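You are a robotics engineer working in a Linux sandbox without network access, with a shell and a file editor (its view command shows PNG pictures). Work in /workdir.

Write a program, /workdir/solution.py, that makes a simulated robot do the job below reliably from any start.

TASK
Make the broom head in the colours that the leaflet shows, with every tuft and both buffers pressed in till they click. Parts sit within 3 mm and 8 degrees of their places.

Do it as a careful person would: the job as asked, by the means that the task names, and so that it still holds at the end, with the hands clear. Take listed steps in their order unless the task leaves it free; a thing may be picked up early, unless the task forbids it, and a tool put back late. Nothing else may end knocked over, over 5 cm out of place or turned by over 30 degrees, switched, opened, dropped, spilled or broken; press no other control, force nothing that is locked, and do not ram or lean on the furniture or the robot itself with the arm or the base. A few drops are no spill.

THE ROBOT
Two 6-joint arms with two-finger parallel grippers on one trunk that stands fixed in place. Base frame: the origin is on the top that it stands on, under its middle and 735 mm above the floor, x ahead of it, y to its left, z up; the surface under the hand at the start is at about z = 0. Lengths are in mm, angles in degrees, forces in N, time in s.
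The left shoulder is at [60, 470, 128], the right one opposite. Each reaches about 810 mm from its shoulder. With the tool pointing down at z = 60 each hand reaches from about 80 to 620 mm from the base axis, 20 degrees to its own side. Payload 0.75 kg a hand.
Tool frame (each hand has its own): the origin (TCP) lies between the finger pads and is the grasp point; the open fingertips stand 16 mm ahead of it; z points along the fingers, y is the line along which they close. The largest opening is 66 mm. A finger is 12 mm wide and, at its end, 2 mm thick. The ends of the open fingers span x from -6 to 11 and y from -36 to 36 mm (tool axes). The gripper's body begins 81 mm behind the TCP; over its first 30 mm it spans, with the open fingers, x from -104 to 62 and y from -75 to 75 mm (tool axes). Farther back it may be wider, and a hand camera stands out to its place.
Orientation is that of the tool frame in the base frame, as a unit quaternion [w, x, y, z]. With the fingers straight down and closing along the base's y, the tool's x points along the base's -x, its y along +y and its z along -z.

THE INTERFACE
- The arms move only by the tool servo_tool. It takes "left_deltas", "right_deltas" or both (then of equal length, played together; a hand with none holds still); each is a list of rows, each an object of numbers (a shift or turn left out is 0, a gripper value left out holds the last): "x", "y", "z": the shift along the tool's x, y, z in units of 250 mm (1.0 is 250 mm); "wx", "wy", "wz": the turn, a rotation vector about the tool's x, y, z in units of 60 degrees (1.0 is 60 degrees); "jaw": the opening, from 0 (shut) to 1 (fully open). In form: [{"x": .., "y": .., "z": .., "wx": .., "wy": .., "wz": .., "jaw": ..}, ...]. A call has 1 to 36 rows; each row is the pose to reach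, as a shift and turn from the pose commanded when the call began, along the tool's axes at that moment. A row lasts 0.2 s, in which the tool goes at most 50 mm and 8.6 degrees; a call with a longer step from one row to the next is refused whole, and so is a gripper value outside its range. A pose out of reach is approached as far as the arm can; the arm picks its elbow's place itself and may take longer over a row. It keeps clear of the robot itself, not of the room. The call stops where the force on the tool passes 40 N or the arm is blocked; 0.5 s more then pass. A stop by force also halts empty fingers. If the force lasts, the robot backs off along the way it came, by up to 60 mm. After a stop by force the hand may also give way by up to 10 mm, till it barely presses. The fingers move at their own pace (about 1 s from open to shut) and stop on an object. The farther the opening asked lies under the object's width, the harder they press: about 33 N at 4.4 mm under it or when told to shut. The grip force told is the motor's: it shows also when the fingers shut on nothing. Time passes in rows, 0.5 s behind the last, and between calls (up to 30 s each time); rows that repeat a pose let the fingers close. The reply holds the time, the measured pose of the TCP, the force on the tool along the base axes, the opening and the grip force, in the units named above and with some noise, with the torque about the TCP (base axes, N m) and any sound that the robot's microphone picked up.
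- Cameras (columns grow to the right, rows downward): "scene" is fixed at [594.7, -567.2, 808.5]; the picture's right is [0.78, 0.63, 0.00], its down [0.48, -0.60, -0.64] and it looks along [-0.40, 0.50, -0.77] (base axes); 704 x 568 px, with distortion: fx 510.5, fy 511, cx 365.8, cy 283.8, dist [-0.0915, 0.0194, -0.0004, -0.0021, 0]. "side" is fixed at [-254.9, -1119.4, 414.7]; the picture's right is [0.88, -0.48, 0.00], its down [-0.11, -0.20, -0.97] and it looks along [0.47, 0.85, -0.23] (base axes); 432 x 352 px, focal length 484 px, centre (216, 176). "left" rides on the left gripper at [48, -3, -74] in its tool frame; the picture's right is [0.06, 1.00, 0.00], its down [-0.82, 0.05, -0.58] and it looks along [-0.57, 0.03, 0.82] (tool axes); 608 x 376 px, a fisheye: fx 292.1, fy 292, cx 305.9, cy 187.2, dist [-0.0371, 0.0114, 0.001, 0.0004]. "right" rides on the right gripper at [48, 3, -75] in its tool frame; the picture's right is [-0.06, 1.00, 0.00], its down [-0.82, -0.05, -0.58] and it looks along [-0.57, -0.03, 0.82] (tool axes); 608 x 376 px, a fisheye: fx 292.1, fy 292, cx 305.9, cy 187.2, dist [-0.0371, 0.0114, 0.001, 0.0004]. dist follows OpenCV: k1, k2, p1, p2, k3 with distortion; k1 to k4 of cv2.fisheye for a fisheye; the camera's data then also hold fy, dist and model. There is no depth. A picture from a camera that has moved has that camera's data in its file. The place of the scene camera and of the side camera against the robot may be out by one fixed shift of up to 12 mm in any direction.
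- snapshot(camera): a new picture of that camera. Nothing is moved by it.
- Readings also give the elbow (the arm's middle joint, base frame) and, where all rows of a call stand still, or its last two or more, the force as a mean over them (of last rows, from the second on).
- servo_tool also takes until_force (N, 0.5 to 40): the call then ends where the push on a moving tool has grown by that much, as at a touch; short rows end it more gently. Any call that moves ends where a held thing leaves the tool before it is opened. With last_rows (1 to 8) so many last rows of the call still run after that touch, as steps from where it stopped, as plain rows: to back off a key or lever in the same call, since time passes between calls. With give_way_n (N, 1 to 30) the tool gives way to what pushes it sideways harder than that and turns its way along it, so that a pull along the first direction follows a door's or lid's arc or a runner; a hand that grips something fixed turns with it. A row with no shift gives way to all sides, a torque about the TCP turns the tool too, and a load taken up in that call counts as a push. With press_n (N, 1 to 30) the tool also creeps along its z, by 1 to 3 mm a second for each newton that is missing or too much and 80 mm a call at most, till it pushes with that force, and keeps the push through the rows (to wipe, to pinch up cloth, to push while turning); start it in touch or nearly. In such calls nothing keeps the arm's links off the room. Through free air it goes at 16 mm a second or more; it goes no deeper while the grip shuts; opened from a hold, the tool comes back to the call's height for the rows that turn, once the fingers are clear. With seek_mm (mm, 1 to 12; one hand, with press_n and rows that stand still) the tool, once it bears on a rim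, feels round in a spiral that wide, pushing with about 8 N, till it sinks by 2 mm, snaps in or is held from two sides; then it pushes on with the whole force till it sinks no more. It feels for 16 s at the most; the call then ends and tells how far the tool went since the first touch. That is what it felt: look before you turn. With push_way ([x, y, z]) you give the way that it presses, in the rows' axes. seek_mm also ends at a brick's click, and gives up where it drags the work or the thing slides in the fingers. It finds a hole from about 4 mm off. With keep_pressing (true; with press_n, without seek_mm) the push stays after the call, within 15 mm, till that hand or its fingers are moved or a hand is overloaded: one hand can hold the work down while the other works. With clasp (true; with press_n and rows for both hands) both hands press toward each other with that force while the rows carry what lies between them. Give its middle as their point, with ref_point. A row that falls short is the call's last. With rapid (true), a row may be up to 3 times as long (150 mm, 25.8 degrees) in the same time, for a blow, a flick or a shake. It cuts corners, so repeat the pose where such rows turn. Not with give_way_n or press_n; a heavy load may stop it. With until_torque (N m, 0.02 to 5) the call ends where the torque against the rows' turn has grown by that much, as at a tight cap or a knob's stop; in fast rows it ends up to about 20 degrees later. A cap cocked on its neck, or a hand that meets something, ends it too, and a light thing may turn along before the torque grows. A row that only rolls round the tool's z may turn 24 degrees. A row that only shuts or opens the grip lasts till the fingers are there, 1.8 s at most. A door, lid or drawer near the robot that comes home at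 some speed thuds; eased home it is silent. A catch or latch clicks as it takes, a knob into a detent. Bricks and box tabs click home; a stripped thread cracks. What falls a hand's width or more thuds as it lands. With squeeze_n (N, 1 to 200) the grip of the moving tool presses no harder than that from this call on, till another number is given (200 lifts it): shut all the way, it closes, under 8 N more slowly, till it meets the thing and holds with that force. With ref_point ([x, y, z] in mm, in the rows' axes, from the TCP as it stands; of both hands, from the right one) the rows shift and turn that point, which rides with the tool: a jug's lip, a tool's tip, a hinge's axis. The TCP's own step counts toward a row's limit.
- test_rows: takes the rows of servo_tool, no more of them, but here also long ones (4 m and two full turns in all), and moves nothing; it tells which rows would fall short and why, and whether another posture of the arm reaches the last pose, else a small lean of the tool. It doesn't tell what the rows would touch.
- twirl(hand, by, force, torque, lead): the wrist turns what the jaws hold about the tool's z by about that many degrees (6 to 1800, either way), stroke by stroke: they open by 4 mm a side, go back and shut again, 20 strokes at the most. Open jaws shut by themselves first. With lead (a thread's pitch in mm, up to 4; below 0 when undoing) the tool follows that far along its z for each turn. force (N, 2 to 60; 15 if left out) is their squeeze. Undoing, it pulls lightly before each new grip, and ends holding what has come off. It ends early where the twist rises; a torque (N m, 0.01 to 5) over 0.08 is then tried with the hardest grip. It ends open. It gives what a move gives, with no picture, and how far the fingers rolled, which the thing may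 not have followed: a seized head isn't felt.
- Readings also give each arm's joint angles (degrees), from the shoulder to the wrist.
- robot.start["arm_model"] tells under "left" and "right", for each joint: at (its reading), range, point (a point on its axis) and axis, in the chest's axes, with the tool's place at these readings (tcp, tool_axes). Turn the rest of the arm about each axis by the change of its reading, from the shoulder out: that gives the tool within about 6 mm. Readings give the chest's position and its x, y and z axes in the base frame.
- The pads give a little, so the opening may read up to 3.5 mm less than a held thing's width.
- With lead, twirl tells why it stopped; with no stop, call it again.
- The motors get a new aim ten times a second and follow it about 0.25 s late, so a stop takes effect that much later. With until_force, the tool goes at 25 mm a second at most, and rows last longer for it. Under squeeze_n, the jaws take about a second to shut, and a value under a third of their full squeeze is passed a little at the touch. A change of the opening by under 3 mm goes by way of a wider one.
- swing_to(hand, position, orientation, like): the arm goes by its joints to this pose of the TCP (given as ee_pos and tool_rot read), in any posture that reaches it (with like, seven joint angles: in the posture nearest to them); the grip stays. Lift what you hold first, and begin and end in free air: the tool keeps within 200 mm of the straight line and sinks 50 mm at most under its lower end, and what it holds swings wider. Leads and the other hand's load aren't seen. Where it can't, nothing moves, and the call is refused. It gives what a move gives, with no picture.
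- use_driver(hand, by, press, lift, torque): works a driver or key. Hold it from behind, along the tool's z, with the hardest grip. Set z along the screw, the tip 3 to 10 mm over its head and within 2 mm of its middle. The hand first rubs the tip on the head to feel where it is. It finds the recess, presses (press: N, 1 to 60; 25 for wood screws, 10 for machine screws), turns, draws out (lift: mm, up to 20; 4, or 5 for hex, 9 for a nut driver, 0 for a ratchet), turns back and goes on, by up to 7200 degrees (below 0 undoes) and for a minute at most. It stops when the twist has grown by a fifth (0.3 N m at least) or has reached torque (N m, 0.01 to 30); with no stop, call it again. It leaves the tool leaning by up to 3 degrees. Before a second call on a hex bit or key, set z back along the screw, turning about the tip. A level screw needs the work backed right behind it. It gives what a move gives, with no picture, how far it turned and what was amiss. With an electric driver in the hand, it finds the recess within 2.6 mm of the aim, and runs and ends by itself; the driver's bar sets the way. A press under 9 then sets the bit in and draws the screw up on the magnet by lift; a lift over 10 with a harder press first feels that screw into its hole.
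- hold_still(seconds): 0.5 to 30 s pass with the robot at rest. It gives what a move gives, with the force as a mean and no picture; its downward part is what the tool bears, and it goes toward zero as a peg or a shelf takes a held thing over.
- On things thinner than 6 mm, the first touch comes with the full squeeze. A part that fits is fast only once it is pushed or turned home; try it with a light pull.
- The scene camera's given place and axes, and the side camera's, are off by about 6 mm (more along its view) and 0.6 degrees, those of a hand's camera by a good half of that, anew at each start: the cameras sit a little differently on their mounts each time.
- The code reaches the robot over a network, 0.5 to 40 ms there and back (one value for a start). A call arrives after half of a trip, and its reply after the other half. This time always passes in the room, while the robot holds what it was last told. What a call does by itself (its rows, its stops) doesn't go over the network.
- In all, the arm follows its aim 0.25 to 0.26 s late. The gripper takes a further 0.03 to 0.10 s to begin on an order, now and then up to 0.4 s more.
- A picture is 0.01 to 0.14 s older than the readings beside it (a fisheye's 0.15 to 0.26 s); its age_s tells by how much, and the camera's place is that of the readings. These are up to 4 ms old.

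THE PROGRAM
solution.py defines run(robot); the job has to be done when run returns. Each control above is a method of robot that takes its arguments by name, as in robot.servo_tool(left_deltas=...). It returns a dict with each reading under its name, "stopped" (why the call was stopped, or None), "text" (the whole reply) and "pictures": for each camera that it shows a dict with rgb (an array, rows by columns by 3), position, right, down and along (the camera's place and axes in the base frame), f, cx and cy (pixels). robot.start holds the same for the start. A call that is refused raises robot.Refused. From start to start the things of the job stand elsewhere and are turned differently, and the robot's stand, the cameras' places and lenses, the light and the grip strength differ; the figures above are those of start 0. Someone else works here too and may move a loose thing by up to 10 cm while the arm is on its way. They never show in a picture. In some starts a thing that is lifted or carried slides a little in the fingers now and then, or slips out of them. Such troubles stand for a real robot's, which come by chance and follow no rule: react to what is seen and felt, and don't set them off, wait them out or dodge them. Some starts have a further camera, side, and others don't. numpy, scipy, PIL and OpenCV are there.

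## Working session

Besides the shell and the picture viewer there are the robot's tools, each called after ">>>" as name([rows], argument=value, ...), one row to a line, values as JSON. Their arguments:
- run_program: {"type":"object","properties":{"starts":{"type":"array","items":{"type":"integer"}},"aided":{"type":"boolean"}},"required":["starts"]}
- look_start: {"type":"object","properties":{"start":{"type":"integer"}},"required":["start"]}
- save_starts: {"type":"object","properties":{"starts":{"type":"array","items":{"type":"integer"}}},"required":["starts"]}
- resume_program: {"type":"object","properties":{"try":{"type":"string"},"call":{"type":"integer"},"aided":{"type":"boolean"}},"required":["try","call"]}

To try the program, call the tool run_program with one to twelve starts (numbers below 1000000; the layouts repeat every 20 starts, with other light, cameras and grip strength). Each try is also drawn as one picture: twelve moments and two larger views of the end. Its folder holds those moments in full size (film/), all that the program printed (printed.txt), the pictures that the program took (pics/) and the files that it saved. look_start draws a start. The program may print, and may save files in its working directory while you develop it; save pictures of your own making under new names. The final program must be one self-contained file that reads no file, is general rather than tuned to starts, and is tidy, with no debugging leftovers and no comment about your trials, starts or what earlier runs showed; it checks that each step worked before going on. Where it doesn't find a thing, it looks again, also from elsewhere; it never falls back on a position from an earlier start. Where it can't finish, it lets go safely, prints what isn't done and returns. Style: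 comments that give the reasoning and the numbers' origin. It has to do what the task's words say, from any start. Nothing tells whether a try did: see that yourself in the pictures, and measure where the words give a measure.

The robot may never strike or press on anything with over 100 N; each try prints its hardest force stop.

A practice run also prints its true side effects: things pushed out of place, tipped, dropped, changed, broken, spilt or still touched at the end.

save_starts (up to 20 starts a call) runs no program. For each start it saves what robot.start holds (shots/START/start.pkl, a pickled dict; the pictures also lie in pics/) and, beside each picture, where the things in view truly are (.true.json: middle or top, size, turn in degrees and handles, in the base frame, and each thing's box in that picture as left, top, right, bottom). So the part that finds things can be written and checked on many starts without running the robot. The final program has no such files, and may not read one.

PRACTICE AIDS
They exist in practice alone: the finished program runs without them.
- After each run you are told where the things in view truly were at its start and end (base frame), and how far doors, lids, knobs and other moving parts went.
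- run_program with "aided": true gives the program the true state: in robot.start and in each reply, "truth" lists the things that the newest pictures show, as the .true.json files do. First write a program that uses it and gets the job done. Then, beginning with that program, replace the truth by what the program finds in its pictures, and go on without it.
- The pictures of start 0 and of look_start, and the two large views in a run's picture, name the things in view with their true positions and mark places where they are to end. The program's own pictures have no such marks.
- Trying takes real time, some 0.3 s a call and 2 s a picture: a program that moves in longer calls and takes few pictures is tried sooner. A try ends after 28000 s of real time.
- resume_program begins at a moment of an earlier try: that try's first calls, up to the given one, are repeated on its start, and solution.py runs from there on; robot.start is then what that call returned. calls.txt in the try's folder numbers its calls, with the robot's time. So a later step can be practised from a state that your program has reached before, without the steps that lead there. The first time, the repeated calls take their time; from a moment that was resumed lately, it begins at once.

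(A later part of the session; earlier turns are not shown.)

```bash
cd /workdir && ls && wc -l src/*.py && cat src/a_head.py src/b_arm.py
```

```text
cam.py
dev.py
e1.py
e2.py
e3.py
e4.py
e5.py
e6.py
e_cal.py
f1.py
f2.py
g1.py
g2.py
g3.py
g4.py
g5.py
g6.py
h1.py
h2.py
h3.py
j1.py
j2.py
j3.py
j4.py
j5.py
j6.py
j7.py
j8.py
kin.py
m1.py
m10.py
m11.py
m12.py
m2.py
m3.py
m4.py
m5.py
m6.py
m7.py
m7g.py
m8.py
m9.py
mk.sh
mont.py
p1.py
p2.py
p3.py
pics
q1.py
recal.py
runs
s1.py
shots
solution.py
src
src_v1
start0
state0.pkl
t1.py
t2.py
v
x1.py
x2.py
x3.py
x4.py
xlib.py
   67 src/a_head.py
  216 src/b_arm.py
  220 src/c_view.py
  186 src/d_fit.py
   67 src/dbg.py
  229 src/e_find.py
  138 src/f_plan.py
  278 src/g_job.py
   46 src/spy.py
 1447 total
import math
from functools import cached_property, lru_cache
from operator import itemgetter

import cv2
import numpy as np
from scipy import ndimage
from scipy.optimize import least_squares
from scipy.spatial.transform import Rotation

first = itemgetter(0)
UP = np.array([0.0, 0.0, 1.0])
DOWN = np.diag([-1.0, 1.0, -1.0])       # the tool pointing down, closing along the base's y

# The work, in mm, as the hand cameras measure it.
KINDS = "cream", "golden", "dark", "buffer"
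MAT_Z, RACK_Z, STEP_Z, STOCK_Z = 12.0, 24.0, 22.0, 36.0
HOLE_R, HOLE_DEPTH = 6.7, 14.0
STOCK_HOLES = np.array([(42.0 * row, 40.0 * col) for row in (0.5, -0.5) for col in range(-3, 4)])
PINS, PIN_TOP = np.array([(0.0, -163.0), (0.0, 163.0)]), 37.0
RACK_HOLES = np.array([(-30.0, 60.0 * k - 90) for k in range(4)] + [(30.0, 60.0 * k - 60) for k in range(3)])


class Trouble(Exception):
    """A step did not work."""


def unit(v):
    return np.asarray(v, float) / (np.linalg.norm(v) + 1e-12)


def turn(rotvec):
    """The matrix of a rotation vector in degrees."""
    return cv2.Rodrigues(np.radians(np.asarray(rotvec, float)))[0]


def rotvec(matrix):
    return Rotation.from_matrix(matrix).as_rotvec(degrees=True)


def rx(a):
    return turn([a, 0, 0])


def ry(a):
    return turn([0, a, 0])


def rz(a):
    return turn([0, 0, a])


def shortest_turn(a, b):
    """The matrix that turns one unit vector into another."""
    normal = np.cross(a, b)
    return turn(unit(normal) * math.degrees(math.atan2(np.linalg.norm(normal), a @ b)))


def heading(v):
    return math.degrees(math.atan2(v[1], v[0]))


def attitude(yaw, lean=0.0):
    """The tool pointing down with its camera looking toward yaw, the fingers leaning that way by lean."""
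    return rz(yaw) @ ry(-lean) @ DOWN


class Arm:
    """One arm: its kinematics, what its readings are off by, and moves that allow for its friction.

    Joint angles here are the six of a plain elbow arm with a ball wrist. A pose is a true one,
    that is, corrected by self.error, unless it is called read or commanded.
    """

    WRIST_TO_TOOL = np.array([[0, 0, 1.0], [0, 1, 0], [-1, 0, 0]])
    # A joint comes to rest this many degrees short of its command, whichever way it last went.
    FRICTION = np.array([0.28, 0.65, 0.5, 0.15, 0.15, 0.35])
    STIFFNESS = np.array([400, 230, 340, 60, 100, 30.0])        # N m per radian of lag, from force and lag
    # The ranges of robot.start["arm_model"] less a margin; elbow and wrist also keep 20 degrees from straight.
    MID_RANGE, HALF_RANGE = np.array([0, -80, 89, 0, 70.5, 0]), np.array([150, 66, 69, 160, 50.5, 165])

    def __init__(self, robot, name):
        self.robot, self.name = robot, name
        self.side = 1 if name == "left" else -1
        model = robot.start["arm_model"][name]
        points = np.array(model["point"])
        self.shoulder = robot.start["chest position"] + points[1] @ np.array(robot.start["chest axes"])
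        self.links = np.linalg.norm(np.diff([points[1], points[3], points[5], model["tcp"]], axis=0), axis=1)
        # Six joint zeros, the camera's shift and turn on its mount, two joints' flex, the shoulder's shift.
        self.error = np.zeros(17)
        self.board_colour = np.float32([150, 135, 105])     # as this arm's camera last saw it
        self.clicks = 0
        self.read(robot.start)
        self.command = self.read_pose

    def read(self, reply):
        w, x, y, z = reply[self.name + "_tool_rot"]
        self.read_pose = np.array(reply[self.name + "_ee_pos"]), Rotation.from_quat([x, y, z, w]).as_matrix()
        self.q = self.ik(*self.read_pose)
        self.gap = reply[self.name + "_finger_gap"]
        self.force = np.array(reply[self.name + "_contact_force"])
        self.clicks += "snap" in str(reply.get("heard"))

    def chain(self, q):
        """Elbow, wrist, TCP and the tool's axes at these joint angles."""
        upper = rz(q[0]) @ ry(q[1])
        fore = upper @ ry(q[2])
        hand = fore @ rx(q[3]) @ ry(q[4]) @ rx(q[5])
        elbow = self.shoulder + upper[:, 0] * self.links[0]
        wrist = elbow + fore[:, 0] * self.links[1]
        return elbow, wrist, wrist + hand[:, 0] * self.links[2], hand @ self.WRIST_TO_TOOL

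    def fk(self, q):
        return self.chain(q)[2:]

    def ik(self, p, axes):
        """Elbow-up joint angles for a pose; beyond reach, those of the stretched arm."""
        a, b, c = self.links
        w = p - axes[:, 2] * c - self.shoulder
        r, d = math.hypot(w[0], w[1]), np.linalg.norm(w)
        upper = math.atan2(w[2], r) + math.acos(min(1.0, (d * d + a * a - b * b) / (2 * d * a)))
        fore = math.atan2(w[2] - a * math.sin(upper), r - a * math.cos(upper))
        m = (rz(heading(w)) @ ry(-math.degrees(fore))).T @ axes @ self.WRIST_TO_TOOL.T
        wrist = math.atan2(m[1, 0], -m[2, 0]), math.acos(np.clip(m[0, 0], -1, 1)), math.atan2(m[0, 1], m[0, 2])
        return np.r_[heading(w), np.degrees([-upper, upper - fore, *wrist])]

    def offsets(self, q, error):
        """True joint angles less read ones: fixed zeros, and flex that grows with the lever of the load."""
        lever = math.cos(math.radians(q[1])), math.cos(math.radians(q[1] + q[2] + q[4]))
        return error[:6] + [0, error[12] * lever[0], 0, 0, error[13] * lever[1], 0]

    def true_pose(self, q, error):
        p, axes = self.fk(q + self.offsets(q, error))
        return p + error[14:], axes

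    @property
    def pose(self):
        return self.true_pose(self.q, self.error)

    def where(self, point):
        """The place of a point that rides with the tool."""
        p, axes = self.pose
        return p + axes @ point

    def levers(self, q, point):
        """How far such a point goes for a degree of each joint, as columns."""
        places = [p + axes @ point for p, axes in map(self.fk, q + 0.01 * np.eye(7, 6))]
        return (np.array(places[:6]) - places[6]).T / 0.01

    @staticmethod
    def sag(q):
        """Command less angle in the middle of each joint's friction: the arm's weight draws it down."""
        return np.array([0, -0.4 - 1.2 * math.cos(math.radians(q[1])), -0.65, 0, 0, 0])

    def aim(self, p, axes):
        """The joint readings at which the tool truly has this pose."""
        q = self.ik(p - self.error[14:], axes)
        return q - self.offsets(q, self.error)

    def strain(self, p, axes):
        """0 with all joints in mid-range, 1 or more with one some degrees from its limit or from straight."""
        return np.abs((self.aim(p, axes) - self.MID_RANGE) / self.HALF_RANGE).max()

    def within_reach(self, p, axes):
        """This pose, drawn toward the shoulder as far as the elbow needs to stay bent."""
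        inward = unit((self.shoulder - p) * [1, 1, 0])
        for _ in range(60):
            if self.aim(p, axes)[2] >= self.MID_RANGE[2] - self.HALF_RANGE[2]:
                break
            p = p + 3 * inward
        return p, axes

    def servo(self, poses, jaw=None):
        """Play commanded poses as rows, in as many calls as they need; jaw is the opening in mm."""
        poses = self.in_small_steps(poses)
        while poses:
            p0, axes0 = self.command
            rows = []
            for p, axes in poses[:36]:
                spin = rotvec(axes0.T @ axes)
                if rows and np.linalg.norm(spin) > 160:
                    break
                row = dict(zip(("x", "y", "z", "wx", "wy", "wz"), np.r_[axes0.T @ (p - p0) / 250, spin / 60].tolist()))
                if jaw is not None:
                    row["jaw"] = jaw / 66
                rows.append(row)
            reply = self.robot.servo_tool(**{self.name + "_deltas": rows})
            self.read(reply)
            if reply["stopped"]:
                self.command = self.read_pose
                raise Trouble(f"the {self.name} arm was stopped: {reply['stopped']}")
            self.command, poses = poses[len(rows) - 1], poses[len(rows):]

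    def move(self, *waypoints, jaw=None, step=35.0):
        """Go in straight lines through true poses (p, axes), by about step mm a row."""
        path, q0, p0 = [], self.q, self.pose[0]
        for p, axes in waypoints:
            q1 = self.aim(p, axes)
            spin = abs(q1[1] + q1[2] + q1[4] - q0[1] - q0[2] - q0[4]) + abs(q1[3] - q0[3]) + abs(q1[0] - q1[5] - q0[0] + q0[5])
            n = max(1, math.ceil(max(np.linalg.norm(p - p0) / step, spin / 6.5)))
            for t in np.arange(1, n + 1) / n:
                # Blending the joints turns the hand the way that its wrist can go.
                path.append(self.aim(p0 + t * (p - p0), self.true_pose(q0 + t * (q1 - q0), self.error)[1]))
            q0, p0 = q1, np.asarray(p, float)
        before, lead = self.q, self.ik(*self.command) - self.q - self.sag(self.q)
        poses = []
        for q in path:
            # Each joint's command leads by its friction; a joint that has hardly to move keeps its lead.
            share = np.minimum(1, np.abs(q - before) / 0.12)
            lead = np.clip(lead + share * (np.sign(q - before) * self.FRICTION - lead), -self.FRICTION, self.FRICTION)
            poses.append(self.fk(q + self.sag(q) + lead))
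            before = q
        self.servo(poses + poses[-1:], jaw)

    def in_small_steps(self, poses):
        """Split steps that are longer than a row may be (50 mm, 8.6 degrees)."""
        out, (p0, axes0) = [], self.command
        for p, axes in poses:
            spin = rotvec(axes0.T @ axes)
            n = max(1, math.ceil(max(np.linalg.norm(p - p0) / 48, np.linalg.norm(spin) / 8.3)))
            out += [(p0 + (p - p0) * k / n, axes0 @ turn(spin * k / n)) for k in range(1, n + 1)]
            p0, axes0 = p, axes
        return out

    def bends(self, q, point, shift):
        """The turns of the elbow and of the wrist's two bends that shift a point of the tool by so much."""
        return np.r_[0, 0, np.linalg.solve(self.levers(q, point)[:, 2:5], shift), 0]

    def hover(self, p, axes, point, height):
        """Come straight down to where lower() starts from, if it is to pass this pose after height mm."""
        q = self.aim(p, axes)
        start = self.true_pose(q + self.bends(q, point, height * UP), self.error)
        self.move(self.within_reach(np.r_[p[:2], max(self.pose[0][2], start[0][2])], axes), start, step=12)

    def lower(self, point, goal, free=0.0):
        """Take a point of the tool down to goal by steps, till it is there, sticks or clicks; gives the height left.

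        Friction leaves the first two joints a slack of 5 to 12 mm at the tool, so they stay as they
        are. Each step is commanded from where the joints are, which bounds the push at a touch. Till
        free mm over the goal nothing can be touched, and what the steps miss by is learnt.
        """
        trim, stalls, clicks = np.zeros(6), 0, self.clicks
        for _ in range(30):
            now = self.where(point)
            left = now[2] - goal[2]
            if left < 0.8 or stalls == 3 or self.clicks > clicks:
                break
            by = self.bends(self.q, point, np.r_[(goal - now)[:2], -min(left, 2.5) - 0.8 * stalls])
            moving = np.abs(by) > 0.07
            lead = np.where(moving, self.sag(self.q) + np.sign(by) * self.FRICTION + trim, self.ik(*self.command) - self.q)
            aim = self.q + by
            self.servo([self.fk(aim + lead)])
            if left > free + 2.5:
                trim += 0.5 * moving * (aim - self.q)
            stalls = stalls + 1 if now[2] - self.where(point)[2] < 0.7 else 0
        return self.where(point)[2] - goal[2]

    def grip(self, opening):
        self.servo([self.command] * 3, opening)

    def push(self, point, force):
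        """Stay here, and bear down with a point of the tool by so many N, as far as friction lets it be known.

        A command that only lay deeper would also push sideways, as the joints give unequally.
        """
        torques = -force * np.degrees(self.levers(self.q, point)[2]) / 1000
        self.servo([self.fk(self.q + self.sag(self.q) + np.degrees(torques / self.STIFFNESS))] * 2)

    def swing(self, p, axes):
        """Go by the joints. As the pose is an absolute one, the command is known again afterwards."""
        q = self.aim(p, axes)
        p, axes = self.fk(q + self.sag(q))
        x, y, z, w = Rotation.from_matrix(axes).as_quat().tolist()
        like = np.array([-self.side * q[0], q[1] + 78.8, 0, q[2] + 11.2, -self.side * q[3], q[4], -self.side * q[5]])
        self.read(self.robot.swing_to(hand=self.name, position=p.tolist(), orientation=[w, x, y, z], like=like.tolist()))
        self.command = p, axes

    def look(self):
        """A picture is up to 0.26 s old, so the arm first stands still."""
        self.read(self.robot.hold_still(seconds=0.5))
        return View(self, self.robot.snapshot(camera=self.name)["pictures"][self.name])
```

```bash
cd /workdir && cat src/c_view.py
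```

```text
class View:
    """A picture of a hand's fisheye camera, with the camera's true pose."""

    def __init__(self, arm, picture):
        self.arm, self.q, self.gap = arm, arm.q, arm.gap
        self.rgb = picture["rgb"].astype(np.float32)
        self.focal = np.array([picture["f"], picture["fy"]])
        self.middle = np.array([picture["cx"], picture["cy"]])
        self.dist = np.r_[picture["dist"][::-1], 1.0]
        p, axes = arm.read_pose
        given = np.array([picture["right"], picture["down"], picture["along"]]).T
        self.mount = axes.T @ (picture["position"] - p), axes.T @ Rotation.from_matrix(given).as_matrix()
        self.holes = np.zeros((0, 2))       # pixels of the middles of holes
        self.named = []                     # (plate, which of its holes, their pixels)
        self.slopes, self.colour, self.evidence = {}, None, None
        self.place(arm.error)

    def place(self, error):
        self.tool = p, axes = self.arm.true_pose(self.q, error)
        self.eye = p + axes @ (self.mount[0] + error[6:9])
        self.axes = axes @ turn(error[9:12]) @ self.mount[1]

    @cached_property
    def clear(self):
        """1 where the picture shows the scene, 0 on the fingers and outside the lens's circle."""
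        mask = np.zeros(self.rgb.shape[:2], np.uint8)
        cv2.circle(mask, self.middle.astype(int), int(1.04 * self.focal[0]), 1, -1)
        corners = np.array([(x, y + self.gap / 2, z) for z, xs, ys in ((16, (-1, 10), (0, 2)), (-62, (-22, 33), (0, 36)))
                            for x in xs for y in ys])
        share = np.linspace(0, 1, 6)[:, None, None, None]
        edges = (share * corners[:, None] + (1 - share) * corners).reshape(-1, 3)
        for side in (1, -1):
            pixels = self.project(self.tool[0] + (edges * [1, side, 1]) @ self.tool[1].T)
            cv2.fillConvexPoly(mask, cv2.convexHull(pixels.astype(np.int32)), 0)
        return cv2.erode(mask, np.ones((7, 7))).astype(np.float32)

    def project(self, points):
        x = (np.asarray(points, float) - self.eye) @ self.axes
        r = np.hypot(x[..., 0], x[..., 1]) + 1e-9
        angle = np.minimum(np.arctan2(r, x[..., 2]), 1.6)
        return self.middle + self.focal * x[..., :2] * (angle * np.polyval(self.dist, angle ** 2) / r)[..., None]

    def rays(self, pixels):
        x = (np.asarray(pixels, float) - self.middle) / self.focal
        bent = np.linalg.norm(x, axis=-1, keepdims=True) + 1e-9
        angle = bent
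        for _ in range(6):
            angle = bent / np.polyval(self.dist, angle ** 2)
        return np.concatenate([x * np.sin(angle) / bent, np.cos(angle)], axis=-1) @ self.axes.T

    def on_plane(self, pixels, z):
        rays = self.rays(pixels)
        return self.eye + rays * (z - self.eye[2]) / rays[..., 2:]

    def gradients(self, blur):
        """Change per pixel, along rows and columns, of log brightness and (weighted up) of two hues."""
        if blur not in self.slopes:
            r, g, b = np.log(cv2.GaussianBlur(self.rgb, (0, 0), blur) + 15).transpose(2, 0, 1)
            dv, du = np.gradient(np.dstack([(r + g + b) / 3, 1.5 * (b - r), 1.5 * (g - r)]), axis=(0, 1))
            self.slopes[blur] = du.astype(np.float32), dv.astype(np.float32)
        return self.slopes[blur]

    def sample(self, image, points):
        return self.at(image, self.project(points))

    @staticmethod
    def at(image, pixels):
        """The image at pixels of any shape; 0 outside it."""
        flat = pixels.reshape(-1, 2).astype(np.float32)
        padded = np.concatenate([flat, np.zeros((-len(flat) % 512, 2), np.float32)]).reshape(-1, 512, 2)
        out = cv2.remap(image, padded, None, cv2.INTER_LINEAR).reshape((-1,) + image.shape[2:])
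        return out[:len(flat)].reshape(pixels.shape[:-1] + image.shape[2:])


def level_grid(xs, ys, z):
    x, y = np.meshgrid(xs, ys, indexing="ij")
    return np.stack([x, y, np.full(x.shape, float(z))], axis=-1)


def ring(n):
    angles = np.arange(n) * 2 * np.pi / n
    return np.c_[np.cos(angles), np.sin(angles), np.zeros(n)]


def fit_rim(view, image, centre, radius, span=3.0):
    """Fit a level circle that is dark inside. Gives its centre, its radius and the share of its rim seen."""
    spokes, radii = ring(32), np.arange(radius - span, radius + span + 0.01, 0.2)
    basis, centre = np.c_[spokes[:, :2], np.ones(32)], np.array(centre, float)
    for _ in range(3):
        profiles = view.sample(image, centre + spokes[:, None] * radii[:, None])
        found = radii[ndimage.gaussian_filter1d(profiles, 1.5, axis=1, order=1).argmax(axis=1)]
        weight = np.ones(32)
        for _ in range(5):
            fit = np.linalg.lstsq(basis * weight[:, None], found * weight, rcond=None)[0]
            weight = 1 / np.hypot(1, (found - basis @ fit) / 0.4)
        centre[:2] += fit[:2]
    return centre, fit[2], np.mean(np.abs(found - basis @ fit) < 0.6)


def find_holes(view, z=30.0):
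    """Pixels of the middles of all holes in full view: dark discs of a hole's size in a lighter surface."""
    red = cv2.GaussianBlur(view.rgb[..., 0], (0, 0), 0.6)       # both woods are lightest in red
    grid = level_grid(np.arange(120.0, 500), np.arange(-500.0, 500), z)
    flat = np.log(view.sample(red, grid) + 8)
    r = np.hypot(*np.mgrid[-12:13, -12:13])
    inside = cv2.filter2D(flat, -1, ((r < 5) / np.sum(r < 5)).astype(np.float32))
    around = cv2.erode(cv2.GaussianBlur(flat, (0, 0), 1), ((r > 9.5) & (r < 11)).astype(np.uint8))
    score = around - inside
    pixels = []
    for i, j in np.argwhere((score == ndimage.maximum_filter(score, 15)) & (score > 0.2)):
        centre, radius, seen = fit_rim(view, red, grid[i, j], HOLE_R)
        if seen > 0.8 and abs(radius - HOLE_R) < 1.4:
            pixels.append(view.project(centre))
    return np.array(pixels).reshape(-1, 2)


class Plate:
    """The stock or a rack: a level pattern of holes at (x, y, z, yaw)."""

    def __init__(self, pattern, place):
        self.pattern, self.place = pattern, np.array(place, float)

    def at(self, local):
        """Base frame of points given in the plate's own frame."""
        return self.place[:3] + np.asarray(local, float) @ rz(self.place[3]).T

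    def local(self, points):
        return (points - self.place[:3]) @ rz(self.place[3])

    @property
    def holes(self):
        return self.at(np.c_[self.pattern, np.zeros(len(self.pattern))])


def match_pattern(points, pattern, yaws, near=None, within=0.0):
    """The (x, y, yaw) that lays most of the pattern on the points, and the pairs (point, hole) that it makes."""
    best = 0.0, None, None
    for yaw in yaws:
        turned = pattern @ rz(yaw)[:2, :2].T
        shifts = (points[:, None] - turned).reshape(-1, 2)
        if near is not None:
            shifts = shifts[np.linalg.norm(shifts - near, axis=1) < within]
        if len(shifts):
            apart = np.linalg.norm(points[None, :, None] - turned - shifts[:, None, None], axis=3)
            scores = np.exp(-(apart.min(axis=1) / 7) ** 2).sum(axis=1)
            k = scores.argmax()
            if scores[k] > best[0]:
                best = scores[k], (*shifts[k], yaw), apart[k]
    if best[1] is None:
        return None, np.zeros((0, 2), int)
    return best[1], np.argwhere((best[2] < 11) & (best[2] == best[2].min(axis=0)))


class Calibration:
    """Fits the arms' errors and the plates' places to all the holes that the hand cameras have seen.

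    The readings are some degrees off, but nearly all of that is a fixed zero in each joint and the
    camera's seat on its mount, and pictures of the known hole patterns from several sides fix those.
    """

    # What each term of Arm.error is expected to be, after the robot's description.
    SPREAD = np.array([2.0] * 6 + [3.0] * 3 + [0.35] * 3 + [0.3, 0.3] + [2.0, 3.0, 4.0])

    def __init__(self, arms):
        self.arms, self.views, self.stock, self.racks = arms, [], None, []

    @property
    def plates(self):
        return [self.stock] + self.racks

    def add(self, view, refit=True):
        """Name the holes in a view and use them. Gives the number of the stock's holes among them."""
        view.holes = left = find_holes(view)
        known = any(v.arm is view.arm for v in self.views)
        if self.stock is None:
            place, pairs = match_pattern(view.on_plane(left, STOCK_Z)[:, :2], STOCK_HOLES, range(-30, 31, 2))
            if len(set(pairs[:, 1] % 7)) < 7 or len(pairs) < 11:    # short of that, it might be a column off
                return 0
            self.stock = Plate(STOCK_HOLES, (*place[:2], STOCK_Z, place[2]))
        for plate in self.plates:
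            points = view.on_plane(left, plate.place[2])[:, :2]
            yaws = plate.place[3] + (np.arange(-4, 5, 2) if known else np.arange(-10, 11, 2))
            _, pairs = match_pattern(points, plate.pattern, yaws, plate.place[:2], 18 if known else 60)
            if not known and plate is self.stock and (len(set(pairs[:, 1] % 7)) < 7 or len(pairs) < 11):
                return 0
            if len(pairs) >= 2 and (known or plate is self.stock):
                view.named.append((plate, pairs[:, 1], left[pairs[:, 0]]))
                left = np.delete(left, pairs[:, 0], axis=0)
        if known and len(self.racks) < 2:
            points = view.on_plane(left, RACK_Z)[:, :2]
            place, pairs = match_pattern(points, RACK_HOLES, self.stock.place[3] + np.arange(-4, 5, 2))
            if len(pairs) >= 6 and all(np.linalg.norm(r.place[:2] - place[:2]) > 150 for r in self.plates):
                self.racks.append(Plate(RACK_HOLES, (*place[:2], RACK_Z, place[2])))
                view.named.append((self.racks[-1], pairs[:, 1], left[pairs[:, 0]]))
        if view.named:
            self.views.append(view)
            if refit:
                self.fit()
        return sum(len(which) for plate, which, _ in view.named if plate is self.stock)

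    def fit(self):
        def misfit(values):
            for arm, error in zip(self.arms, values[:34].reshape(2, -1)):
                arm.error = error
            for plate, place in zip(self.plates, values[34:].reshape(-1, 3)):
                plate.place[[0, 1, 3]] = place      # heights are reckoned from the plates
            holes = {plate: plate.holes for plate in self.plates}
            out = []
            for view in self.views:
                view.place(view.arm.error)
                seen = view.project(np.concatenate([holes[plate][which] for plate, which, _ in view.named]))
                miss = (seen - np.concatenate([pixels for _, _, pixels in view.named])).ravel() / 0.4
                out.append(miss / (1 + miss ** 2) ** 0.3)       # a wrongly named hole counts for little
            out += [arm.error / self.SPREAD for arm in self.arms]
            return np.concatenate(out)

        start = np.concatenate([arm.error for arm in self.arms] + [plate.place[[0, 1, 3]] for plate in self.plates])
        misfit(least_squares(misfit, start, x_scale="jac", max_nfev=15, ftol=1e-4).x)
```

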